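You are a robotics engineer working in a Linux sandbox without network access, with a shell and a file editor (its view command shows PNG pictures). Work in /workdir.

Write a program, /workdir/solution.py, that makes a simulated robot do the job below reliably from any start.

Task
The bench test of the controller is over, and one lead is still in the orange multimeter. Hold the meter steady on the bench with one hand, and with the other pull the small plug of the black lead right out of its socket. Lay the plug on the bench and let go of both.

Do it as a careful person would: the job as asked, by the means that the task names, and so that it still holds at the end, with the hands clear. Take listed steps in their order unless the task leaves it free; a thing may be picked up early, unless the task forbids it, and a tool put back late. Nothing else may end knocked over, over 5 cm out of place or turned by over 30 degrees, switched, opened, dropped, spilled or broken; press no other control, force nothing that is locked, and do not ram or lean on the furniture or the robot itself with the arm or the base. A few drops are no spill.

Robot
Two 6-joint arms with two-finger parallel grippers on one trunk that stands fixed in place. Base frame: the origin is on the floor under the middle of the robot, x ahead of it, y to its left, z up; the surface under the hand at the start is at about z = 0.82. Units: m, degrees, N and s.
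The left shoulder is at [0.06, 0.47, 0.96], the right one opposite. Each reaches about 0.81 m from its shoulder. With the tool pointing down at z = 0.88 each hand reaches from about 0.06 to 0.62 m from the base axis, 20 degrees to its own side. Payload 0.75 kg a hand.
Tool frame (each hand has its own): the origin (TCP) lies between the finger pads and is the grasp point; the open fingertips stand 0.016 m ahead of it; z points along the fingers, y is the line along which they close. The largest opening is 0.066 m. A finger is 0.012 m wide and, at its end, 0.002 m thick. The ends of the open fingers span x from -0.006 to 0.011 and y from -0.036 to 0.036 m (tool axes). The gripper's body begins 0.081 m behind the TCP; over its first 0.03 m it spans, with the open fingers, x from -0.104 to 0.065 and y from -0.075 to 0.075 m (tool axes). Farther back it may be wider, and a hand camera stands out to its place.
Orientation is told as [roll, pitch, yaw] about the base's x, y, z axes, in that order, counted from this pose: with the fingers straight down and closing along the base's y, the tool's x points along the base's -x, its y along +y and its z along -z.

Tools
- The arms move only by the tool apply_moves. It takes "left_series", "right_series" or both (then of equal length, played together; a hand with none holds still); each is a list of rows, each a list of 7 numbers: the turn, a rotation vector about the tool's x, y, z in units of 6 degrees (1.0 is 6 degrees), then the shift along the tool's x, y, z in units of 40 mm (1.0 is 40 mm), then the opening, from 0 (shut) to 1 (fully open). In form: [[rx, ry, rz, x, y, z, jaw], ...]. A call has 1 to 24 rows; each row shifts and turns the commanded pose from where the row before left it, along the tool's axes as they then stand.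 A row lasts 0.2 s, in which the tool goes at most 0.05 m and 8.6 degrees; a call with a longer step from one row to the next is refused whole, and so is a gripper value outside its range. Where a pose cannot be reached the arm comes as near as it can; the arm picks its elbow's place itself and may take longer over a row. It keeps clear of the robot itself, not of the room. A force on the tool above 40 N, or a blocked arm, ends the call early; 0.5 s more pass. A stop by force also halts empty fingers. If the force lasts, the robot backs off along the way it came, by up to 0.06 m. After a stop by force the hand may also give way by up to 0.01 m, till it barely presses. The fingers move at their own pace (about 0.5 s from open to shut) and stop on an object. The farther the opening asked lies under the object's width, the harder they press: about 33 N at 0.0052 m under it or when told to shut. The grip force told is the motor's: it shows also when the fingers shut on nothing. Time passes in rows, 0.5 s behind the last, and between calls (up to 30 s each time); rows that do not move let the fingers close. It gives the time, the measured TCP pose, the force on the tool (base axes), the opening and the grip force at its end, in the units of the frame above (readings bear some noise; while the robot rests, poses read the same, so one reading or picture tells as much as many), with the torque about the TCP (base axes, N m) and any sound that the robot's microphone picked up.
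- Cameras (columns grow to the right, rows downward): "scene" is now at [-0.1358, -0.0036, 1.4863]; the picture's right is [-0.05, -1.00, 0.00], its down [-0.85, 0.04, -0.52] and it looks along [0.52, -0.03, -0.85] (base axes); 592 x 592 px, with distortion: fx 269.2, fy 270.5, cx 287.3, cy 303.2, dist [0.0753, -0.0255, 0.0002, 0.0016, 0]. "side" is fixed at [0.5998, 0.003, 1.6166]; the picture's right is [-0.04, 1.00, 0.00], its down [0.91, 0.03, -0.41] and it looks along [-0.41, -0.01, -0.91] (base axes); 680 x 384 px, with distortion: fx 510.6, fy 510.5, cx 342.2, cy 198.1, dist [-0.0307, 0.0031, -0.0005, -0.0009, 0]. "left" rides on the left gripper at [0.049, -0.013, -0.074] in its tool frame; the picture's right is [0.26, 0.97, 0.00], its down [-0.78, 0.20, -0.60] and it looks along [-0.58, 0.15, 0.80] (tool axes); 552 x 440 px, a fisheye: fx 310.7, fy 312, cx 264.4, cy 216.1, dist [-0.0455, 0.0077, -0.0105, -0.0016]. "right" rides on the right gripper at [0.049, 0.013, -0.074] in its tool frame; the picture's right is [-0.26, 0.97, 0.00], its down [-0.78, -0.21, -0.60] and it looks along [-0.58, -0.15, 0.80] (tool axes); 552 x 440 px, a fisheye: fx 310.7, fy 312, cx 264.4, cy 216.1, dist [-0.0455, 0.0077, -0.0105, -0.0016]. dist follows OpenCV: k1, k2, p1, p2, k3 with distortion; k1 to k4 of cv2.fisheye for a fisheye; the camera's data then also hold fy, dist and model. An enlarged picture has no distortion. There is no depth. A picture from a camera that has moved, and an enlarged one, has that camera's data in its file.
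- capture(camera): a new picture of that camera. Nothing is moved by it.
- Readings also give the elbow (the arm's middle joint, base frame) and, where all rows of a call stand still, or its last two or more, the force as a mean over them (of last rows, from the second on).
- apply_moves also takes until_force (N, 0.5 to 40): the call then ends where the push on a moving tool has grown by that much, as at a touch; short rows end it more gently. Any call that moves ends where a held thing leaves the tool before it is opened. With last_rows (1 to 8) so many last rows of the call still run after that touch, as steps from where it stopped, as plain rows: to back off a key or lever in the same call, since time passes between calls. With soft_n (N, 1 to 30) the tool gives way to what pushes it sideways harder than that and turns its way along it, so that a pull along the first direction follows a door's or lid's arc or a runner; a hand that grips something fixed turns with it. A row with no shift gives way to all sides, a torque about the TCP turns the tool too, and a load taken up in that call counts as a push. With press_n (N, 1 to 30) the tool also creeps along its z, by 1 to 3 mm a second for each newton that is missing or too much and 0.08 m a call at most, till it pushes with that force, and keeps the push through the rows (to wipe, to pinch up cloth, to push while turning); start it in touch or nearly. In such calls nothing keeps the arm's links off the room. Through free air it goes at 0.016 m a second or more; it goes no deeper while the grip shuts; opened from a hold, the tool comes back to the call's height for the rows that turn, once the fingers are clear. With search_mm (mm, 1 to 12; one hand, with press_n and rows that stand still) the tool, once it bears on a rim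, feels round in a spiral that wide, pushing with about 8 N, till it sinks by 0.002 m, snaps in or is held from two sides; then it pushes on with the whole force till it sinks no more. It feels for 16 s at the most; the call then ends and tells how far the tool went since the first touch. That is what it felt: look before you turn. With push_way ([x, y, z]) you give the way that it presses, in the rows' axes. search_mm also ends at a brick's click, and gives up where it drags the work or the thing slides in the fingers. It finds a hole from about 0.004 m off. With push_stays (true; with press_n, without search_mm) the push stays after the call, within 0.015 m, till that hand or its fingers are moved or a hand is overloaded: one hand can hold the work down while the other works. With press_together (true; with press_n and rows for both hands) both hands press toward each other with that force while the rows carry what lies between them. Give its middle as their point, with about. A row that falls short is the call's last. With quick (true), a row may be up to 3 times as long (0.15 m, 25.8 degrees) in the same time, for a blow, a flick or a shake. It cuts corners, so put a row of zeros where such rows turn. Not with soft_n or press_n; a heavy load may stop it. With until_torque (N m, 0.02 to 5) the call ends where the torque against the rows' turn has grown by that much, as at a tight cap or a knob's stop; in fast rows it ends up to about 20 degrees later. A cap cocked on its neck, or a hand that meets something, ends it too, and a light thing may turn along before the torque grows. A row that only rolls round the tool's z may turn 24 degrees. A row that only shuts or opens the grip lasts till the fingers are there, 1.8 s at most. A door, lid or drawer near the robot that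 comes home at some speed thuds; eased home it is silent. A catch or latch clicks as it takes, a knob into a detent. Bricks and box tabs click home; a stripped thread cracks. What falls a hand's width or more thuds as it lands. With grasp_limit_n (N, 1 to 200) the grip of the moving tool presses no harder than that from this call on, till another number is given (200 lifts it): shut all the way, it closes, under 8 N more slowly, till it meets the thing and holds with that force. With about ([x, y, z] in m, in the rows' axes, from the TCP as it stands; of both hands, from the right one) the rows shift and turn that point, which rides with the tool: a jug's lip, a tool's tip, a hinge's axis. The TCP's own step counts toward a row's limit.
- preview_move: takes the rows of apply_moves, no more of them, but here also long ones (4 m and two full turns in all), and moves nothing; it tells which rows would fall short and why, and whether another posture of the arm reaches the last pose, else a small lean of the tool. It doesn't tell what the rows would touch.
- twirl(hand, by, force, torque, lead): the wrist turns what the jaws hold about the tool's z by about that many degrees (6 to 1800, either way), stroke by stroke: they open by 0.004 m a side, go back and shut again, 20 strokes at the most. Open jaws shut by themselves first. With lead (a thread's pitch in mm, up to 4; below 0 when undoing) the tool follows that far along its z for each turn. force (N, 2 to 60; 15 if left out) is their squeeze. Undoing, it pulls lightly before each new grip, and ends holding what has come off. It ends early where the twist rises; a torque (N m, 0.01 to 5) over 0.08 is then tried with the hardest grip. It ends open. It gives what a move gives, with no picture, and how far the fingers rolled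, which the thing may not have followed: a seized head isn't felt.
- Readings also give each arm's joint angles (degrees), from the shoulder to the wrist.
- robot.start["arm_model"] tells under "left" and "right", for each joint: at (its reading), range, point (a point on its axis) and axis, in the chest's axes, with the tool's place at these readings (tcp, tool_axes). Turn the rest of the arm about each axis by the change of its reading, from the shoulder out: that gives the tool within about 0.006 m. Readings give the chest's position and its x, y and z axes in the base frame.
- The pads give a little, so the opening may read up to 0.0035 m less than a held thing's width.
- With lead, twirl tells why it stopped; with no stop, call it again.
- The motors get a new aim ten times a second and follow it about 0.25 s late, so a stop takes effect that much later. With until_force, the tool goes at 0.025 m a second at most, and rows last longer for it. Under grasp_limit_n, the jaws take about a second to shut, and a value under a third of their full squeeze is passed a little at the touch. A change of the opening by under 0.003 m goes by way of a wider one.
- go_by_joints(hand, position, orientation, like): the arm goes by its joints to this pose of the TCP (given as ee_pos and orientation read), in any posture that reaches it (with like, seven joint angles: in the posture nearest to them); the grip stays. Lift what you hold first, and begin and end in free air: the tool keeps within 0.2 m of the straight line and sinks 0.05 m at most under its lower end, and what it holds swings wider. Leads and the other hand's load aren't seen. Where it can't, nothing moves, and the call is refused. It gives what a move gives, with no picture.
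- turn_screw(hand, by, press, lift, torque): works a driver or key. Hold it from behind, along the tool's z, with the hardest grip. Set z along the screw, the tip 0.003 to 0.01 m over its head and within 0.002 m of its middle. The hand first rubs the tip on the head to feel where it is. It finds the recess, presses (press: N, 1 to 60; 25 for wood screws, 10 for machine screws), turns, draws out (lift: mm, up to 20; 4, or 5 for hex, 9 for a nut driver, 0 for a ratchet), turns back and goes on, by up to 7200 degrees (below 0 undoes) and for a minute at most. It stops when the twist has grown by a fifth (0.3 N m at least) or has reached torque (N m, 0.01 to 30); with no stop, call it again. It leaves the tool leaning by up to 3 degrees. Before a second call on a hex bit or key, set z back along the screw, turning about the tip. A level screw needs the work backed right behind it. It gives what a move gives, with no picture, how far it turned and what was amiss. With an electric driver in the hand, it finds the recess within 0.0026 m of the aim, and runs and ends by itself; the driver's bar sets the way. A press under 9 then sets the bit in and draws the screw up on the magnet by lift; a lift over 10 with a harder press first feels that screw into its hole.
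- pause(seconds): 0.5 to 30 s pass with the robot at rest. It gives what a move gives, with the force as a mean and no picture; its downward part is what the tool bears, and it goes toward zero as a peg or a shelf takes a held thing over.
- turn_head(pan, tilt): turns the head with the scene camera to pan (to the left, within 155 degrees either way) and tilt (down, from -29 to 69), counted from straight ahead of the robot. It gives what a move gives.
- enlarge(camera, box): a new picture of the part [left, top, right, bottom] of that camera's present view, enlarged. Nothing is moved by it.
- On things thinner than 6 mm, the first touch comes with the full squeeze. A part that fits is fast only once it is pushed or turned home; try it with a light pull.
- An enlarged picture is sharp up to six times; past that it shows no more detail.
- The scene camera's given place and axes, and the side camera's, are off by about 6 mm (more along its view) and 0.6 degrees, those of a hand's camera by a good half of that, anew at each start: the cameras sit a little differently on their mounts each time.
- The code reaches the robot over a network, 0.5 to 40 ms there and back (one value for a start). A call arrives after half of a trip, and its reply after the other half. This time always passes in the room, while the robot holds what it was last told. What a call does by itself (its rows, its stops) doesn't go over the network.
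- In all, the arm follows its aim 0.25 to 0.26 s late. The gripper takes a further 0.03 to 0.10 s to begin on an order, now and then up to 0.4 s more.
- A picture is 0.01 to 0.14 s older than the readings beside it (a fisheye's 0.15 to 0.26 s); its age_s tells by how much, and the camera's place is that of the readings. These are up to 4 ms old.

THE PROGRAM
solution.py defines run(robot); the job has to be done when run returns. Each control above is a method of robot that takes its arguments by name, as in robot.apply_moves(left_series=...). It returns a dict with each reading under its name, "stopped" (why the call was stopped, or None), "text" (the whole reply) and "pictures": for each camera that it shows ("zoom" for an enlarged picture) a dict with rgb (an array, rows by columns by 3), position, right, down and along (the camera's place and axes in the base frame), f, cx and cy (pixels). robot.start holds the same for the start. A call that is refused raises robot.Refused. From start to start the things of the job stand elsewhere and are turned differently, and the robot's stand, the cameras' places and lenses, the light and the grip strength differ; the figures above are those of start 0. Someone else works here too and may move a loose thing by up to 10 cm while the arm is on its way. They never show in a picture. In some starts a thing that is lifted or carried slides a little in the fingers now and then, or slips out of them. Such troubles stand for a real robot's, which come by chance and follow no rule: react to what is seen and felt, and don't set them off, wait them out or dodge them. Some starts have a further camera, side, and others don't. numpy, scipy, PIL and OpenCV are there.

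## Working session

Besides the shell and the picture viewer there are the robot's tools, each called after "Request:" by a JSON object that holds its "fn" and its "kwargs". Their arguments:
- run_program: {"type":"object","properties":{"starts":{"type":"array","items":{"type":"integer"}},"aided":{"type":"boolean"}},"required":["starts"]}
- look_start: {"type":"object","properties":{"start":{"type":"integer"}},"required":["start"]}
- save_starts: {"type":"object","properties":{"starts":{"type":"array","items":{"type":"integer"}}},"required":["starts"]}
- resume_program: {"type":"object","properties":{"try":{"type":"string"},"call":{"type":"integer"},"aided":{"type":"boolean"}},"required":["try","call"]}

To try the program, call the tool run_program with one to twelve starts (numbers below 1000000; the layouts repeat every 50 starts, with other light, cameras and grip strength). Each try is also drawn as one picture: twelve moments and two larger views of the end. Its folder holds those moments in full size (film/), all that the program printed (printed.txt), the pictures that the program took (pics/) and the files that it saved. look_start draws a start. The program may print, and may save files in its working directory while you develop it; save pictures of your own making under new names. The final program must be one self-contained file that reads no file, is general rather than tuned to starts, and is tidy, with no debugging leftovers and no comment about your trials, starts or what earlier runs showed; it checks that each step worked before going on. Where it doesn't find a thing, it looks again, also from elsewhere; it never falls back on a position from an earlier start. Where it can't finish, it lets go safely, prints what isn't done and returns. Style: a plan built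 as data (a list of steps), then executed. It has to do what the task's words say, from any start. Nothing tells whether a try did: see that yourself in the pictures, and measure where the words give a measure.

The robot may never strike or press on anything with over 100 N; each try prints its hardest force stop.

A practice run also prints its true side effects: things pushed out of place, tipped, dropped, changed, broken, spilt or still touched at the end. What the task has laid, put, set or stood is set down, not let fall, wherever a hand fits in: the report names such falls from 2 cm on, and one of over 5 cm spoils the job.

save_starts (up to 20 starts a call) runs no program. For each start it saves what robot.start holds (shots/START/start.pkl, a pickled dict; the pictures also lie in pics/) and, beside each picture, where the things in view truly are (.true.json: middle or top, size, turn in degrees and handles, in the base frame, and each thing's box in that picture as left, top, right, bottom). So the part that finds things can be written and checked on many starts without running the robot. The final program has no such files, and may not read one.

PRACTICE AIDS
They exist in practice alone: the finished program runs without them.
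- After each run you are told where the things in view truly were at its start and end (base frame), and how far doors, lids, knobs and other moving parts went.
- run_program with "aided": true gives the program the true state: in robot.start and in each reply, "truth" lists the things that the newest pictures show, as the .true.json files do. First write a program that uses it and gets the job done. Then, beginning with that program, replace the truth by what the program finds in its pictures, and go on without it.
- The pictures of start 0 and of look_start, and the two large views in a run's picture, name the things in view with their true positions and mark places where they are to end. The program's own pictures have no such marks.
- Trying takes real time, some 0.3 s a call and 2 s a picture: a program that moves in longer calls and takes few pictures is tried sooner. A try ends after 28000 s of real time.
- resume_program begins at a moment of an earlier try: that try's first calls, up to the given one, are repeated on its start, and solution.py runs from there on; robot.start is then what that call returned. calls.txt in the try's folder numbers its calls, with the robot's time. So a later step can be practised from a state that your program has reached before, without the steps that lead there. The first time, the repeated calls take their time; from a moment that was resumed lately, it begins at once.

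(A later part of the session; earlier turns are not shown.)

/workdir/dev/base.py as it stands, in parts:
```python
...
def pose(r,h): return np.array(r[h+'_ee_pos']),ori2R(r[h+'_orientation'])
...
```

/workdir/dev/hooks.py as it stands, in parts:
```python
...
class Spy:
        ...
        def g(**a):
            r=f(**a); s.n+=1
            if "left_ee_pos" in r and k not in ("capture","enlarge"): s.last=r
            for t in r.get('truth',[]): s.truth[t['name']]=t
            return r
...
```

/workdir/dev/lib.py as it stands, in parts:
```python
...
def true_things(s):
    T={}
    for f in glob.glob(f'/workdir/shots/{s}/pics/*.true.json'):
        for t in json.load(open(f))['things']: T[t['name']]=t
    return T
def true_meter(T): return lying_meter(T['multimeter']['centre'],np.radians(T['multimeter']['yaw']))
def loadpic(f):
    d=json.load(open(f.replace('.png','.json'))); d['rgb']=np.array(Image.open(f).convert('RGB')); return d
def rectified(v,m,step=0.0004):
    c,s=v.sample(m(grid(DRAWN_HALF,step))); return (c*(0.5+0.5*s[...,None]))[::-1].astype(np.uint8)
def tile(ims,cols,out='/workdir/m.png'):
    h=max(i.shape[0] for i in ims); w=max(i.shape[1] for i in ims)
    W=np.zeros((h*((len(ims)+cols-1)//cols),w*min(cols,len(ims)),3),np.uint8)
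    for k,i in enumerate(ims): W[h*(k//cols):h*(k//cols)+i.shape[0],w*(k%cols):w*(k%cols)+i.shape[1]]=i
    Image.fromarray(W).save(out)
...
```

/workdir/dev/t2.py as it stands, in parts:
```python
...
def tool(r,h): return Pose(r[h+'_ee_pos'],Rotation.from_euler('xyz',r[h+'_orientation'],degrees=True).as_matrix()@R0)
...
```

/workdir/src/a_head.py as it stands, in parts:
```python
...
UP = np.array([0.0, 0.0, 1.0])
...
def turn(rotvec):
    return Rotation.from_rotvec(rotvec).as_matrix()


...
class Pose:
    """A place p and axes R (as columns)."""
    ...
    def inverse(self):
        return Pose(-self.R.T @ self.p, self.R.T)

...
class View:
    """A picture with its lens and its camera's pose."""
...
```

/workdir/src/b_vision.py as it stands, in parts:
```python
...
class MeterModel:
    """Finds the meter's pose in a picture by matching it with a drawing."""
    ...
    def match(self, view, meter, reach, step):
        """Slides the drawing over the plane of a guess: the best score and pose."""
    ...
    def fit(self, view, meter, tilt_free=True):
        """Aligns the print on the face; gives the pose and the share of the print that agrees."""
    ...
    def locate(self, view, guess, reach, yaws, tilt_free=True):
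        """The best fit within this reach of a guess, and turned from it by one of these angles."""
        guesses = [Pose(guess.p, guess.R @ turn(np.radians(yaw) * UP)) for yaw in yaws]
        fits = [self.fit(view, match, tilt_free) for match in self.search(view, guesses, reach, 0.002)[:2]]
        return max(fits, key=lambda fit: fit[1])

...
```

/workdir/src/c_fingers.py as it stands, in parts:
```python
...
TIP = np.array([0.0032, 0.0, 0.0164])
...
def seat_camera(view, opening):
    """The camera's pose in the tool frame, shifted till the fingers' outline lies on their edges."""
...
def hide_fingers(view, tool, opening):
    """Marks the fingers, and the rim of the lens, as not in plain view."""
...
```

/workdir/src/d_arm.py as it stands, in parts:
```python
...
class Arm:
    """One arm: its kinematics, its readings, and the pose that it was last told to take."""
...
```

```bash
cd /workdir; cat dev/hooks.py dev/r1.py dev/lib.py dev/mont.py; ls dev runs
```

```text
import pickle
LOG=[]
class Spy:
    def __init__(s,robot): s._r=robot; s.start=robot.start; s.Refused=robot.Refused; s.truth={t['name']:t for t in robot.start.get('truth',[])}; s.n=0
    def __getattr__(s,k):
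        f=getattr(s._r,k)
        def g(**a):
            r=f(**a); s.n+=1
            if "left_ee_pos" in r and k not in ("capture","enlarge"): s.last=r
            for t in r.get('truth',[]): s.truth[t['name']]=t
            return r
        return g
np.set_printoptions(precision=1,suppress=True,linewidth=200)
MM=np.array([1e3,1e3,1e3,57.3,57.3,57.3])
def tmeter(r): t=r.truth['multimeter']; return lying_meter(t['centre'],np.radians(t['yaw']))
def run(robot):
    robot=Spy(robot); job=Job(robot); rig=job.rig; F=open('log.txt','w')
    def P(*a): print(*a,file=F,flush=True)
    ol,op=job.glance,rig.play
    def look(arm,*a,**k):
        b=job.seen[arm]
        q=ol(arm,*a,**k); m=job.seen[arm]
        t=robot.truth; pl=t.get('black test lead plug')
        P('   look',arm.name[0],'q %.2f'%job.q,q,'d',(m-b)*MM,'tip',m.inverse()(arm.tip)*1e3,'plug',tmeter(robot).inverse()(pl['centre'])*1e3 if pl else ''); return q
    def play(tw,*a,**k):
        r=op(tw,*a,**k)
        for x in tw: P('   play',x.name[0],'tip',(job.seen[x].inverse()(x.tip) if hasattr(job,'seen') else x.tip)*1e3,'lag',(x.aim-x.tool)[:3]*1e3,'F',x.force.round(),'w %.1f'%(x.opening*1e3),'up' if x.rising else '',r or '')
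        return r
    job.glance=look; rig.play=play
    for name,f in PLAN:
        P(name,robot.n)
        try: f(job)
        except Trouble as e: print(name,e); P('TROUBLE',e); robot.enlarge(camera='scene',box=[200,200,400,400]); break
        if name.startswith('lay'): robot.capture(camera=job.puller.name)
        t=robot.truth; pl=t.get('black test lead plug',{})
        if t: P('   truth meter',np.array(t['multimeter']['centre'])*1e3,t['multimeter']['yaw'],'plug',np.array(pl.get('centre',[0]))*1e3,pl.get('tilt'))
        if name.startswith('choose'):
            for n,T in (('press',job.press),('grip',job.grip),('rest',job.rest)): P('  ',n,T(TIP)*1e3,'lean',np.degrees(np.arccos(-T.R[2,2])).round(),'az',np.degrees(np.arctan2(T.R[1,2],T.R[0,2])).round())
            P('   holder',job.holder.name,{a.name:round(float(v[1]),2) for a,v in rig.mounts.items()})
import pickle,glob,json,time,sys
from PIL import Image
exec(''.join(open(f).read() for f in sorted(glob.glob('/workdir/src/[a-y]_*.py'))))
def true_things(s):
    T={}
    for f in glob.glob(f'/workdir/shots/{s}/pics/*.true.json'):
        for t in json.load(open(f))['things']: T[t['name']]=t
    return T
def true_meter(T): return lying_meter(T['multimeter']['centre'],np.radians(T['multimeter']['yaw']))
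def loadpic(f):
    d=json.load(open(f.replace('.png','.json'))); d['rgb']=np.array(Image.open(f).convert('RGB')); return d
def rectified(v,m,step=0.0004):
    c,s=v.sample(m(grid(DRAWN_HALF,step))); return (c*(0.5+0.5*s[...,None]))[::-1].astype(np.uint8)
def tile(ims,cols,out='/workdir/m.png'):
    h=max(i.shape[0] for i in ims); w=max(i.shape[1] for i in ims)
    W=np.zeros((h*((len(ims)+cols-1)//cols),w*min(cols,len(ims)),3),np.uint8)
    for k,i in enumerate(ims): W[h*(k//cols):h*(k//cols)+i.shape[0],w*(k%cols):w*(k%cols)+i.shape[1]]=i
    Image.fromarray(W).save(out)
np.set_printoptions(precision=2,suppress=True,linewidth=200)
import sys
from PIL import Image, ImageDraw
def mont(files,out,cols=3,scale=1.0):
    ims=[Image.open(f).convert('RGB') for f in files]
    ims=[m.resize((int(m.width*scale),int(m.height*scale)),Image.LANCZOS) for m in ims]
    w=max(m.width for m in ims);h=max(m.height for m in ims)
    cols=min(cols,len(ims))
    W=Image.new('RGB',(w*cols,h*((len(ims)+cols-1)//cols)))
    for i,m in enumerate(ims):
        W.paste(m,(w*(i%cols),h*(i//cols))); ImageDraw.Draw(W).text((w*(i%cols)+3,h*(i//cols)+3),'/'.join(files[i].split('/')[-3:]),fill=(0,255,0))
    W.save(out)
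if __name__=='__main__':
    mont(sys.argv[3:],'/workdir/m.png',int(sys.argv[1]),float(sys.argv[2]))
dev:
base.py
carve.npz
e1.py
e10.py
e2.py
e3.py
e4.py
e5.py
e6.py
e7.py
e7b.py
e8.py
e9.py
face.png
fm_left.png
fm_right.png
hooks.py
lib.py
mont.py
offs.npy
r1.py
rect.py
t1.py
t10.py
t11.py
t12.py
t13.py
t2.py
t3.py
t4.py
t5.py
t6.py
t7.py
t8.py
t9.py
tmpl.py

runs:
002_start1
005_start0
006_start12
006_start14
006_start19
006_start2
006_start25
006_start4
006_start6
006_start7
007_start0
008_start0
009_start14
010_start14
011_start14
012_start14
013_start14
014_start14
015_start14
016_start14
017_start7
018_start14
019_start14
020_start0
020_start1
020_start11
020_start21
020_start27
020_start9
```

```bash
cd /workdir; for s in 9 11 21 27; do echo == $s; cat runs/020_start$s/log.txt; ls runs/020_start$s/pics | head -40; done; nproc; free -g
```

```text
== 9
find the meter 0
   play l tip [ 266.9  299.3 1036.5] lag [-1.4  1.8  1.4] F [ 9. -9.  4.] w 66.0 up 
   play r tip [ 267.7 -299.4 1039.1] lag [-1.9 -1.9  0.4] F [9. 9. 5.] w 66.3 up 
   truth meter [451.  50. 836.] 93.0 plug [497.  53. 857.] 0
choose the places for the hands 5
   truth meter [451.  50. 836.] 93.0 plug [497.  53. 857.] 0
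   press [10.9 19.   3.8] lean 50.0 az -74.0
   grip [ -1.7 -48.5   7. ] lean 14.0 az -124.0
   rest [104.8 -96.  -19. ] lean 14.0 az -124.0
   holder right {'left': 1.0, 'right': 1.0}
bring both hands over the meter 5
   play r tip [-9.2 72.7 95.7] lag [ 0.2  3.1 -3. ] F [ -6. -16.   0.] w 0.0  
   play l tip [31.9 -1.9 98.1] lag [ 1.1 -2.3 -2.4] F [-15.  16.  -5.] w 28.0  
   play r tip [ 2.2 55.7 64.1] lag [ 2.4  1.9 -3.4] F [ -8. -18.   2.] w 0.0  
   play l tip [ 16.8 -17.3  67.7] lag [ 2.1 -0.8 -3.1] F [-17.  17.  -3.] w 28.0  
   look r q 0.28 True d [-25.4  17.8  20.    1.3   6.3  -0.5] tip [-16.1  35.8  40.9] plug [  0.6 -46.1   7. ]
   look l q 0.62 True d [ 1.   5.9  1.8 -0.4 -0.4  0.2] tip [ 10.4 -16.4  65.9] plug [  0.6 -46.1   7. ]
   truth meter [451.  50. 836.] 93.0 plug [497.  53. 857.] 0
hold the meter 9
   play r tip [ 6.5 38.7 38.5] lag [ 2.   0.4 -3.1] F [ -9. -21.  -1.] w 0.0  
   look r q 0.29 True d [-0.6  1.3  0.8 -1.4  0.9 -2.2] tip [ 2.8 38.8 37.3] plug [  0.6 -46.1   7. ]
   play r tip [ 8.2 26.2 17.5] lag [ 1.3  0.7 -2.7] F [ -9. -23.  -1.] w 0.0  
   look r q 0.48 False d [0. 0. 0. 0. 0. 0.] tip [ 8.2 26.2 17.5] plug [  0.6 -46.1   7. ]
   play r tip [12.6 20.9  5.7] lag [ 2.6 -1.  -7.9] F [-10. -20.   4.] w 0.0  
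   play r tip [  8.3  20.  -12.3] lag [ -6.6 -12.2 -43.5] F [-0.  1. 19.] w 0.0  
TROUBLE the fingers do not bear on the meter's face
000_left.json
000_left.png
000_right.json
000_right.png
000_scene.json
000_scene.png
000_side.json
000_side.png
002_scene.json
002_scene.png
003_zoom.json
003_zoom.png
004_left.json
004_left.png
005_right.json
005_right.png
009_right.json
009_right.png
010_left.json
010_left.png
013_right.json
013_right.png
015_right.json
015_right.png
019_zoom.json
019_zoom.png
== 11
find the meter 0
   play l tip [ 265.6  300.5 1034. ] lag [-1.4  1.1  2.4] F [11. -8.  7.] w 66.1 up 
   play r tip [ 266.5 -299.9 1040.3] lag [-0.7 -1.4  0.8] F [10.  9.  5.] w 66.0 up 
   truth meter [544.  73. 836.] -140.0 plug [514. 108. 857.] 0
choose the places for the hands 5
   truth meter [544.  73. 836.] -140.0 plug [514. 108. 857.] 0
   press [17.2 21.4  4. ] lean 54.0 az -169.0
   grip [ -0.6 -43.1   7. ] lean 30.0 az 101.0
   rest [ -46.1 -106.6  -19. ] lean 30.0 az 101.0
   holder right {'left': 1.0, 'right': 1.0}
bring both hands over the meter 5
   play r tip [74.8 30.1 98.5] lag [ 4.3  0.3 -4.7] F [-14. -11.   2.] w 0.1  
   play l tip [  11.4 -101.6   96.4] lag [ 4.  -2.6 -0.1] F [-14.  10.  -1.] w 28.3  
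   play r tip [51.8 27.9 61.7] lag [ 4.  -0.5 -2.5] F [-16. -12.   3.] w 0.1  
   play l tip [  6.4 -77.8  67.7] lag [ 3.6 -2.2 -0.8] F [-15.  11.  -1.] w 28.3  
   look r q 0.52 True d [-24.6  11.2  -0.4  -2.4  -3.6   2.2] tip [41.2 55.3 59. ] plug [  0.5 -46.1   7. ]
   look l q 0.58 True d [-22.5   5.1   5.7  -1.5  -0.4  -0.7] tip [ -6.  -57.8  63.5] plug [  0.5 -46.1   7. ]
   truth meter [544.  73. 836.] -140.0 plug [514. 108. 857.] 0
hold the meter 9
   play r tip [34.4 30.1 45.9] lag [-0.9  0.4 -9.5] F [ 1. -2.  4.] w 0.1  
   look r q 0.17 False d [0. 0. 0. 0. 0. 0.] tip [34.4 30.1 45.9] plug [  0.5 -46.1   7. ]
TROUBLE the right camera does not see the meter where it was
000_left.json
000_left.png
000_right.json
000_right.png
000_scene.json
000_scene.png
000_side.json
000_side.png
002_scene.json
002_scene.png
003_zoom.json
003_zoom.png
004_left.json
004_left.png
005_right.json
005_right.png
009_right.json
009_right.png
010_left.json
010_left.png
013_right.json
013_right.png
014_zoom.json
014_zoom.png
== 21
find the meter 0
   play l tip [ 264.4  303.6 1034.4] lag [-1.2  0.5  2.1] F [ 9. -9.  7.] w 66.1 up 
   play r tip [ 265.6 -302.5 1038.8] lag [-0.5 -0.6  1.1] F [9. 8. 6.] w 66.0 up 
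   truth meter [411.  63. 836.] 71.0 plug [455.  48. 857.] 0
choose the places for the hands 5
   truth meter [411.  63. 836.] 71.0 plug [455.  48. 857.] 0
   press [11.7 19.7  4. ] lean 54.0 az -54.0
   grip [ -1.1 -48.8   7. ] lean 14.0 az -112.0
   rest [ 81.4 -88.3 -19. ] lean 14.0 az -112.0
   holder right {'left': 1.0, 'right': 1.0}
bring both hands over the meter 5
   play r tip [-21.1  59.8  95.4] lag [-3.2  1.8 -1.6] F [ -3. -18.  -0.] w 0.0  
   play l tip [22.   3.  95.6] lag [ 0.4 -3.3  0.2] F [-12.  15.  -3.] w 28.4  
   play r tip [-9.6 51.9 65.2] lag [-0.2  1.  -2.8] F [ -6. -18.   2.] w 0.0  
   play l tip [  9.4 -16.2  67. ] lag [ 0.6 -0.3  0.2] F [-8.  9.  1.] w 28.4  
   look r q 0.66 True d [10.3  3.6  5.6 -1.1 -0.   1.1] tip [-16.3  60.4  59.7] plug [  0.1 -46.5   7. ]
   look l q 0.65 True d [13.  -1.   0.2  1.  -2.1 -1.6] tip [ 8.2 -5.3 66.4] plug [  0.1 -46.5   7. ]
   truth meter [411.  63. 836.] 71.0 plug [455.  48. 857.] 0
hold the meter 9
   play r tip [-1.4 38.5 39.6] lag [ 1.8  1.1 -3.5] F [ -7. -18.   3.] w 0.0  
   look r q 0.60 True d [-0.1 -0.  -0.2 -0.1 -0.1 -0.1] tip [-1.4 38.3 39.9] plug [  0.1 -46.5   7. ]
   play r tip [10.6 31.5 27.7] lag [  5.5  -4.1 -12.9] F [ -9. -18.   7.] w 0.0  
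   play r tip [11.2 31.  25.6] lag [  8.6  -9.6 -20.3] F [-8. -5.  9.] w 0.0  
   play r tip [10.6 30.5 22.6] lag [ 11.3 -14.3 -24.8] F [-8. -2. 11.] w 0.0  
TROUBLE the right hand does not get to its place
000_left.json
000_left.png
000_right.json
000_right.png
000_scene.json
000_scene.png
000_side.json
000_side.png
002_scene.json
002_scene.png
003_zoom.json
003_zoom.png
004_left.json
004_left.png
005_right.json
005_right.png
009_right.json
009_right.png
010_left.json
010_left.png
013_right.json
013_right.png
018_zoom.json
018_zoom.png
== 27
find the meter 0
   play l tip [ 264.3  302.8 1034.8] lag [0.3 0.6 3.4] F [10. -9.  6.] w 66.0 up 
   play r tip [ 265.1 -303.3 1035.5] lag [-0.5 -0.3  3. ] F [9. 8. 5.] w 65.8 up 
   truth meter [528.  19. 836.] 67.0 plug [570.   1. 857.] 0
choose the places for the hands 5
   truth meter [528.  19. 836.] 67.0 plug [570.   1. 857.] 0
   press [-17.1  21.7   4. ] lean 54.0 az -7.0
   grip [ -1.6 -48.5   7. ] lean 42.0 az -123.0
   rest [ 80.9 -24.  -19. ] lean 42.0 az -123.0
   holder right {'left': 1.0, 'right': 1.0}
bring both hands over the meter 5
   play r tip [-71.7  30.6  97. ] lag [ 2.9  0.  -2.3] F [-10.  -8.   3.] w 0.0  
   play l tip [ 27.   -0.1 100.5] lag [ 4.1 -0.4 -2.3] F [-17.  11.  -1.] w 27.8  
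   play r tip [-54.2  23.4  64.4] lag [ 1.2  2.1 -2.7] F [-10.  -9.   5.] w 0.0  
   play l tip [ 22.  -20.8  66.4] lag [ 0.3 -3.2 -1.7] F [-18.  14.   0.] w 27.8  
   look r q 0.74 True d [-20.4   9.   -4.9  -2.9  -3.1   1.5] tip [-56.2  -2.3  67.9] plug [ -0.2 -45.7   7. ]
   look l q 0.38 True d [-11.1   7.7   2.2   0.1   2.3   0.6] tip [ 17.9 -31.8  65.7] plug [ -0.2 -45.7   7. ]
   truth meter [528.  19. 836.] 67.0 plug [570.   1. 857.] 0
hold the meter 9
   play r tip [-36.7  24.7  40.4] lag [ 1.3  0.7 -4. ] F [ -9. -10.   5.] w 0.0  
   look r q 0.25 False d [0. 0. 0. 0. 0. 0.] tip [-36.7  24.7  40.4] plug [ -0.2 -45.7   7. ]
TROUBLE the right camera does not see the meter where it was
000_left.json
000_left.png
000_right.json
000_right.png
000_scene.json
000_scene.png
000_side.json
000_side.png
002_scene.json
002_scene.png
003_zoom.json
003_zoom.png
004_left.json
004_left.png
005_right.json
005_right.png
009_right.json
009_right.png
010_left.json
010_left.png
013_right.json
013_right.png
014_zoom.json
014_zoom.png
2
               total        used        free      shared  buff/cache   available
Mem:               3           0           3           0           0           3
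Swap:              0           0           0
```

```bash
cd /workdir; cat runs/020_start0/log.txt; cat dev/t9.py
```

```text
find the meter 0
   play l tip [ 265.1  302.1 1035.6] lag [-0.4  1.1  2.3] F [ 8. -8.  5.] w 66.0 up 
   play r tip [ 268.1 -299.5 1037.2] lag [-2.6 -1.9  0.7] F [9. 9. 4.] w 66.0 up 
   truth meter [440. -10. 836.] -167.0 plug [429.  35. 857.] 0
choose the places for the hands 5
   truth meter [440. -10. 836.] -167.0 plug [429.  35. 857.] 0
   press [-13.2  19.8   3. ] lean 38.0 az -145.0
   grip [ -0.3 -43.    7. ] lean 42.0 az 96.0
   rest [-93.8 -42.5 -19. ] lean 42.0 az 96.0
   holder right {'left': 1.0, 'right': 1.0}
bring both hands over the meter 5
   play r tip [35.8 51.2 92.6] lag [ 2.9  0.5 -3.1] F [ -9. -10.  -0.] w 0.0  
   play l tip [  8.1 -98.2  97.7] lag [ 3.2 -0.4 -1.3] F [-11.   7.   0.] w 28.0  
   play r tip [16.8 40.2 62.7] lag [ 3.3  0.5 -2.7] F [-10. -10.   1.] w 0.0  
   play l tip [  1.6 -80.5  67.5] lag [ 1.7 -2.6 -1.8] F [-8.  8.  2.] w 28.0  
   look r q 0.76 True d [  4.3 -17.8  -9.9  -1.3   5.3  -3.9] tip [22.1 23.3 70.7] plug [  0.6 -46.3   7. ]
   look l q 0.61 True d [-9.9 -3.4 -3.5  2.1 -2.1 -2.8] tip [ -7.7 -83.8  68.4] plug [  0.6 -46.3   7. ]
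   truth meter [440. -10. 836.] -167.0 plug [429.  35. 857.] 0
hold the meter 9
   play r tip [ 2.4 30.4 39.7] lag [ 1.7 -1.  -4.2] F [-10.  -9.   1.] w 0.0  
   look r q 0.74 True d [1.5 2.8 3.5 0.5 0.2 0.3] tip [ 4.3 32.6 36.3] plug [  0.6 -46.3   7. ]
   play r tip [-5.7 27.  15.3] lag [ 2.   1.4 -2.6] F [-11. -11.   3.] w 0.0  
   play r tip [-6.8 25.2 17.2] lag [ 1.3  1.8 -2.8] F [-10. -11.   2.] w 0.0  
   look r q 0.61 True d [ 1.5  0.2  1.2  0.2 -0.3 -0.3] tip [-5.6 25.  15.9] plug [  0.6 -46.3   7. ]
   play r tip [-14.2  19.5   3.5] lag [ 0.2  1.3 -6.1] F [-11. -13.   5.] w 0.0  
   play r tip [-15.2  19.7   3.6] lag [-17.4 -15.3 -53.1] F [-1. -2. 24.] w 0.0  
   truth meter [441. -10. 836.] -167.0 plug [430.  35. 857.] 0
grip the plug 16
   look l q 0.49 True d [ 1.  -0.1 -0.1 -0.1 -0.2  0.2] tip [ -7.1 -82.1  69.1] plug [ -0.4 -46.1   7. ]
   play l tip [  1.6 -64.4  42.4] lag [ 1.2 -1.3 -2.7] F [-9. 10.  2.] w 28.0  
   look l q 0.39 True d [-0.9 -1.5  0.9  0.   0.  -0. ] tip [  0.5 -65.7  41.4] plug [ -0.4 -46.1   7. ]
   play l tip [  0.7 -54.1  24. ] lag [ 1.3 -2.2 -2.7] F [-9. 10.  3.] w 28.0  
   look l q 0.31 True d [ 0.1 -0.9  0.5 -0.1 -0.3  0.3] tip [  0.2 -55.   23.6] plug [ -0.4 -46.1   7. ]
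   play l tip [  0.2 -42.9   6.5] lag [ 1.7 -2.  -2.2] F [-9. 10.  4.] w 28.0  
   look l q 0.13 False d [0. 0. 0. 0. 0. 0.] tip [  0.2 -42.9   6.5] plug [ -0.4 -46.1   7. ]
   play l tip [  0.2 -42.4   6.6] lag [ 1.6 -1.5 -2.3] F [-9.  9.  5.] w 8.1  
   truth meter [440. -10. 836.] -167.0 plug [430.  35. 857.] 0
pull the plug out 24
   play l tip [  0.2 -42.3   6.7] lag [ 5.2 -4.8 22.5] F [-3.  3. -8.] w 8.1 up 
   play l tip [  0.  -42.2   7.1] lag [ 6.6 -6.  27.2] F [-2.  3. -9.] w 8.1 up 
   play l tip [ -0.3 -41.8   7.5] lag [ 7.8 -6.9 31.9] F [-10.  10. -12.] w 8.1 up 
   play l tip [ -0.8 -41.7   8.4] lag [ 9.  -8.2 36.2] F [ -7.   9. -12.] w 8.1 up 
   play l tip [ -1.2 -40.7   9.9] lag [10.1 -8.7 39.9] F [ -4.   6. -13.] w 8.1 up 
   play l tip [ -9.5 -31.8  35.3] lag [ 3.7 -2.7 20.1] F [-0.  0. -7.] w 7.7 up 
   play l tip [-10.  -31.2  36.6] lag [ 3.2 -2.2 18.8] F [ 1. -1. -6.] w 7.7 up 
   look l q 0.59 True d [ 1.6 -0.7  0.3  0.   0.5 -1.6] tip [ -7.4 -32.5  36.4] plug [ -7.3 -36.3  36. ]
   truth meter [441. -11. 836.] -167.0 plug [440.  26. 886.] 7
lay the plug on the bench 32
   play l tip [ -6.  -31.9  26.9] lag [ 2.6  0.4 -2.3] F [-12.  10.   1.] w 7.7  
   play l tip [-49.  -36.9  27. ] lag [ 3.3  0.9 -2.2] F [-14.  10.   1.] w 7.7  
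   play l tip [-93.7 -42.8  27.2] lag [ 3.6  0.7 -2.5] F [-16.  11.   0.] w 7.7  
   play l tip [-95.5 -40.5   2.8] lag [ 1.8  2.4 -6.3] F [ 0. -1.  5.] w 7.7  
   play l tip [-93.3 -43.1  -3.3] lag [ 2.3  1.9 -4. ] F [ 4. -3.  4.] w 7.7  
   play l tip [-94.2 -41.5 -18.6] lag [ 1.8  2.8 -6.4] F [ 2. -2.  5.] w 7.7  
   truth meter [441. -10. 836.] -167.0 plug [526.  50. 837.] 11
let go of both 39
   play l tip [-92.8 -41.6 -19.1] lag [1.3 0.1 0.6] F [-2.  2.  2.] w 7.7 up 
   play l tip [-92.4 -40.9 -19.1] lag [1.6 0.8 0.6] F [ 4. -2.  3.] w 27.7  
   play l tip [-92.3 -68.7  36.3] lag [ 2.4  2.1 17. ] F [ 16. -11.  -5.] w 27.7 up 
   play r tip [-14.6  19.6   3.5] lag [ 0.7 -1.1  0.2] F [-3. -3.  1.] w 0.0 up 
   play r tip [ 3.5 29.7 50.6] lag [-0.1 -3.1 13.4] F [13. 13. -5.] w 0.0 up 
   play r tip [ 46.3  40.3 107.5] lag [-1.1 -2.5 10.7] F [12. 12. -2.] w 0.0 up 
   play l tip [ -93.3 -126.7   97.4] lag [ 0.3  1.8 15.3] F [15. -9. -2.] w 27.7 up 
   play l tip [ 104.4 -346.3  184.3] lag [-2.3  0.6  2. ] F [10. -7.  4.] w 65.8 up 
   play r tip [239.7 240.2 168.2] lag [-2.7 -2.5  1.9] F [9. 9. 3.] w 65.9 up 
   truth meter [441. -10. 836.] -167.0 plug [523.  50. 831.] 19
check the result 46
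   truth meter [441. -10. 836.] -167.0 plug [523.  50. 831.] 19
from lib import *
def desc(arm,t,m):
    z=t.R[:,2]; az=np.arctan2(z[1],z[0]); w=t.p-arm.shoulder
    return '%s D%.2f sw%4.0f ln%3.0f bend%3.0f wr%3.0f'%(arm.name[0],np.hypot(*w[:2]),np.degrees(az-np.arctan2(w[1],w[0])),np.degrees(np.arccos(-z[2])),*np.degrees(arm.posture(t))),az
for s in range(45):
    d=pickle.load(open(f'/workdir/shots/{s}/start.pkl','rb')); m=true_meter(true_things(s)); A=[Arm(h,d) for h in HANDS]; t0=time.time()
    res=[(*pairings(h,p,m,np.ones(15)),h,p) for h,p in (A,A[::-1])]; res.sort(key=lambda r:r[0])
    c,pt,gt,gap,h,p=res[0]; a,az=desc(p,gt,m)
    print('%2d c%.1f/%.1f gap%3.0f'%(s,c,res[1][0],gap*1e3),'| hold',desc(h,pt,m)[0],(m.inverse()(pt(FINGER_OUTLINE[2]))[:2]*1e3).round(),(np.array(room_for(h,pt,m,0,True))*1e3).round(),'| grip',a,'lead%4.0f'%((np.degrees(az-m.yaw-np.pi/2)+180)%360-180))
print(time.time()-t0)
```

```bash
cd /workdir; python3 dev/mont.py 3 0.9 runs/020_start9/pics/009_right.png runs/020_start9/pics/013_right.png runs/020_start9/pics/010_left.png runs/020_start11/pics/009_right.png runs/020_start11/pics/013_right.png runs/020_start27/pics/013_right.png runs/020_start21/pics/009_right.png runs/020_start21/pics/010_left.png runs/020_start21/pics/018_zoom.png
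```

```text
(no output)
```

View /workdir/m.png

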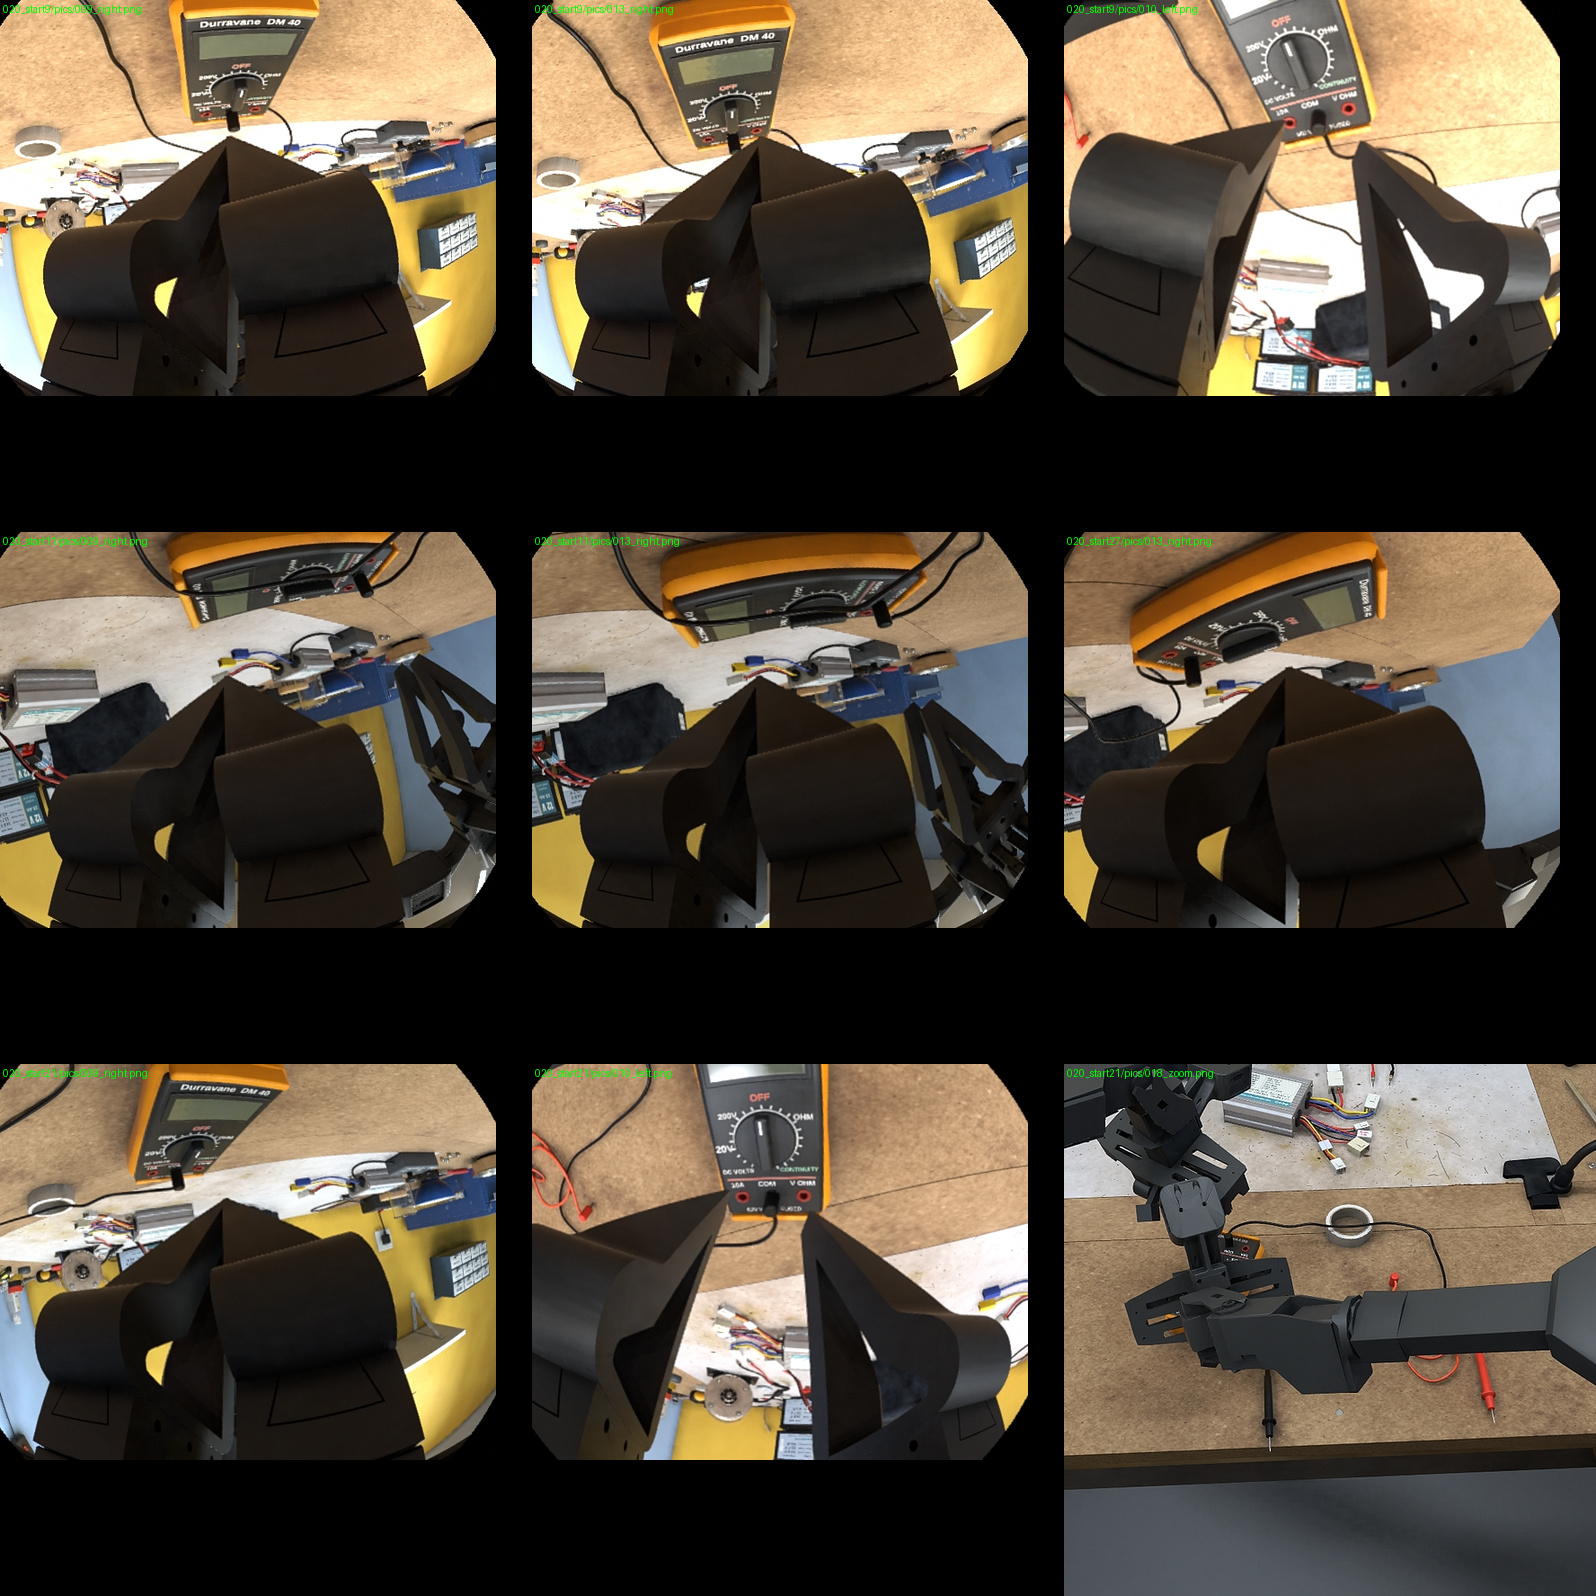

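```bash
cd /workdir/dev; cat > t14.py <<'E'
from lib import *
M=MeterModel()
def handview(run,name,s,op):
    d=pickle.load(open(f'/workdir/shots/{s}/start.pkl','rb')); h='left' if 'left' in name else 'right'
    a=Arm(h,d); nominal=a.tool.inverse()@View(d['pictures'][h]).pose
    v0=View(loadpic(glob.glob(f'{run}/pics/00[45]_{h}.png')[0])); v0.pose=nominal; mount,tr=seat_camera(v0,0.066)
    v=View(loadpic(f'{run}/pics/{name}.png')); tool=v.pose@nominal.inverse(); v.pose=tool@mount; hide_fingers(v,tool,op); return v,tool
def scene_meter(run,s):
    return M.locate(View(loadpic(f'{run}/pics/003_zoom.png')),true_meter(true_things(s)),0.03,[0],tilt_free=False)[0]
MM=np.array([1e3]*3+[57.3]*3)
if __name__=='__main__':
  ims=[]
  for s,name,op in [(9,'009_right',0),(9,'010_left',.028),(11,'009_right',0),(11,'013_right',0),(27,'009_right',0),(27,'013_right',0),(27,'010_left',.028),(21,'009_right',0)]:
    run=f'/workdir/runs/020_start{s}'; v,tool=handview(run,name,s,op); g=scene_meter(run,s); t0=time.time()
    gs=[Pose(g.p+h*UP,g.R@turn(np.radians(y)*UP)) for y in (-8,-4,0,4,8) for h in (-.018,-.012,-.006,0,.006,.012,.018)]
    r=sorted((M.match(v,x,0.04,0.002) for x in gs),key=lambda m:-m[0]); t1=time.time()
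    print(s,name,'true-scene',(true_meter(true_things(s))-g)*MM)
    best=None
    for sc,p in r[:5]:
        f,q=M.fit(v,p); print('   %.2f'%sc,((p-g)*MM).round(),'-> %.2f'%q,((f-g)*MM).round(1),'tip',(f.inverse()(tool(TIP))*1e3).round(1))
        if best is None or q>best[0]: best=q,f
    print('   t',t1-t0,time.time()-t1); ims.append(rectified(v,best[1]))
  tile(ims,8)
E
python3 t14.py
```

```text
9 009_right true-scene [-0.19  8.89  0.    0.    0.   -0.29]
   0.55 [-9. 20. 12.  0.  0.  0.] -> 0.67 [-3.3 21.2  8.6  1.9 -1.2 -0.1] tip [-17.7  51.5  56.6]
   0.49 [-10.  20.  12.   0.   0.  -4.] -> 0.67 [-3.3 21.2  8.6  1.9 -1.2 -0.1] tip [-17.7  51.5  56.6]
   0.47 [-1. 22.  6.  0.  0.  0.] -> 0.67 [-3.3 21.2  8.6  1.9 -1.2 -0.1] tip [-17.7  51.5  56.6]
   0.45 [-10.  19.  12.   0.   0.   4.] -> 0.67 [-3.3 21.2  8.6  1.9 -1.2 -0.1] tip [-17.7  51.5  56.6]
   0.40 [-1. 22.  6.  0.  0.  4.] -> 0.67 [-3.3 21.2  8.6  1.9 -1.2 -0.1] tip [-17.7  51.5  56.6]
   t 0.5054092407226562 0.8159539699554443
9 010_left true-scene [-0.19  8.89  0.    0.    0.   -0.29]
   0.72 [-2.  6.  6.  0.  0.  0.] -> 0.62 [ 1.2  5.5  2.1 -0.4 -0.5  0.1] tip [ 10.4 -16.4  65.9]
   0.71 [2. 6. 0. 0. 0. 0.] -> 0.62 [ 1.2  5.5  2.1 -0.4 -0.5  0.1] tip [ 10.4 -16.4  65.9]
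   0.67 [1. 4. 0. 0. 0. 4.] -> 0.62 [ 1.2  5.5  2.1 -0.4 -0.5  0.1] tip [ 10.4 -16.4  65.9]
   0.64 [-1.  4.  6.  0.  0.  4.] -> 0.62 [ 1.2  5.5  2.1 -0.4 -0.5  0.1] tip [ 10.4 -16.4  65.9]
   0.64 [ 6.  4. -6.  0.  0.  0.] -> 0.62 [ 1.2  5.5  2.1 -0.4 -0.5  0.1] tip [ 10.4 -16.4  65.9]
   t 0.5072603225708008 0.9434525966644287
11 009_right true-scene [-21.6    8.79   0.     0.     0.    -0.72]
   0.42 [-25.  11.  -6.   0.   0.   8.] -> 0.17 [-32.7   3.4  -0.5  -5.2  -5.8   1.9] tip [28.7 58.5 55.9]
   0.38 [-24.  13.  -6.   0.   0.   4.] -> 0.24 [-23.7  13.1  -0.7   4.4  -6.9  -0.5] tip [31.5 54.5 66.9]
   0.36 [-44.  -4.  12.   0.   0.   8.] -> 0.15 [-44.4  -6.5  14.2   0.3  -2.2   2.7] tip [13.5 51.9 47.4]
   0.35 [-25. -10.   6.   0.   0.   8.] -> 0.06 [-19.4  -6.7   2.8   7.5   4.2  18.1] tip [37.6 15.  64.2]
   0.35 [-27.   5.   0.   0.   0.   8.] -> 0.52 [-23.8  12.1   0.   -2.5  -3.7   2.2] tip [41.2 55.2 59. ]
   t 0.4975864887237549 0.6869211196899414
11 013_right true-scene [-21.6    8.79   0.     0.     0.    -0.72]
   0.37 [-26.   7.   0.   0.   0.   8.] -> 0.16 [-30.    8.6   1.7  -0.3  -7.1   3. ] tip [24.5 31.3 45.2]
   0.36 [-23.  31. -12.   0.   0.   8.] -> 0.10 [-23.1  30.6 -11.7  -1.9   1.4  10.5] tip [55.7 32.1 56.4]
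   0.33 [-25.  20.  -6.   0.   0.   8.] -> 0.06 [-27.9  10.8  -1.8  -3.3  -1.    5.2] tip [33.7 28.9 46.6]
   0.33 [-27.   7.   0.   0.   0.   4.] -> 0.17 [-26.8   8.6   1.4  -1.3   1.7   2.9] tip [32.3 25.1 44.6]
   0.33 [-28. -20.  12.   0.   0.   8.] -> 0.04 [-33.5 -32.2  16.2   0.5   4.5  16.2] tip [-0.8 -1.1 31. ]
   t 0.4423179626464844 0.7103772163391113
27 009_right true-scene [-13.75   3.36   0.     0.     0.    -0.03]
   0.51 [-18.   3.  -6.   0.   0.   8.] -> 0.74 [-19.2   8.4  -5.1  -2.9  -3.3   1.4] tip [-56.   -2.3  67.8]
   0.51 [-18.   4.  -6.   0.   0.   4.] -> 0.74 [-19.2   8.4  -5.1  -2.9  -3.3   1.4] tip [-56.   -2.3  67.8]
   0.48 [-26.  -3.   0.   0.   0.   8.] -> 0.74 [-19.2   8.4  -5.1  -2.9  -3.3   1.4] tip [-56.   -2.3  67.8]
   0.44 [-18.   3.  -6.   0.   0.   0.] -> 0.74 [-19.2   8.4  -5.1  -2.9  -3.3   1.4] tip [-56.   -2.3  67.8]
   0.44 [-24.  -2.   0.   0.   0.   4.] -> 0.74 [-19.2   8.4  -5.1  -2.9  -3.3   1.4] tip [-56.   -2.3  67.8]
   t 0.538707971572876 0.824394702911377
27 013_right true-scene [-13.75   3.36   0.     0.     0.    -0.03]
   0.44 [-25.   0.   0.   0.   0.   8.] -> 0.65 [-21.2  11.2  -1.6  -2.8  -3.5   1.4] tip [-37.8  22.   36.6]
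   0.40 [-23.  -0.   0.   0.   0.   4.] -> 0.65 [-21.2  11.2  -1.6  -2.8  -3.5   1.4] tip [-37.8  22.   36.6]
   0.37 [-35.  -5.   6.   0.   0.   8.] -> 0.65 [-21.2  11.2  -1.6  -2.8  -3.5   1.4] tip [-37.8  22.   36.6]
   0.37 [-22.  10.  -6.   0.   0.   8.] -> 0.14 [-23.5   3.   -4.2  -2.8   0.2   3.9] tip [-29.1  26.2  37.3]
   0.36 [-18.  27. -18.   0.   0.   8.] -> 0.12 [-13.   36.  -22.5  -1.   -3.3   1.7] tip [-62.6  20.1  58.2]
   t 0.4021446704864502 0.64408278465271
27 010_left true-scene [-13.75   3.36   0.     0.     0.    -0.03]
   0.64 [-13.   6.   0.   0.   0.   4.] -> 0.38 [-11.7   7.7   2.3   0.2   2.4   0.6] tip [ 17.9 -31.8  65.7]
   0.62 [-11.   9.   0.   0.   0.   0.] -> 0.38 [-11.7   7.7   2.3   0.2   2.4   0.6] tip [ 17.9 -31.8  65.7]
   0.59 [-16.  13.   6.   0.   0.   0.] -> 0.38 [-11.7   7.7   2.3   0.2   2.4   0.6] tip [ 17.9 -31.8  65.7]
   0.58 [-18.  10.   6.   0.   0.   4.] -> 0.38 [-11.7   7.7   2.3   0.2   2.4   0.6] tip [ 17.9 -31.8  65.7]
   0.57 [-14.   4.   0.   0.   0.   8.] -> 0.38 [-11.7   7.7   2.3   0.2   2.4   0.6] tip [ 17.9 -31.8  65.7]
   t 0.5269765853881836 0.7915806770324707
21 009_right true-scene [ 8.87  2.51  0.    0.    0.   -0.33]
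   0.60 [11.  2.  6.  0.  0.  0.] -> 0.66 [10.6  4.1  7.  -1.1 -0.1  1.1] tip [-16.3  60.4  59.7]
   0.60 [11.  3.  6.  0.  0.  4.] -> 0.66 [10.6  4.1  7.  -1.1 -0.1  1.1] tip [-16.3  60.4  59.7]
   0.46 [ 1.  2. 12.  0.  0.  0.] -> 0.66 [10.6  4.1  7.  -1.1 -0.1  1.1] tip [-16.3  60.4  59.7]
   0.44 [ 1.  4. 12.  0.  0.  4.] -> 0.66 [10.6  4.1  7.  -1.1 -0.1  1.1] tip [-16.3  60.4  59.7]
   0.43 [ 40.   1. -18.   0.   0.   0.] -> 0.16 [ 48.    1.2 -22.5  -5.8   1.3  -6.2] tip [-44.9  92.3  86.4]
   t 0.6530377864837646 1.102107048034668
```

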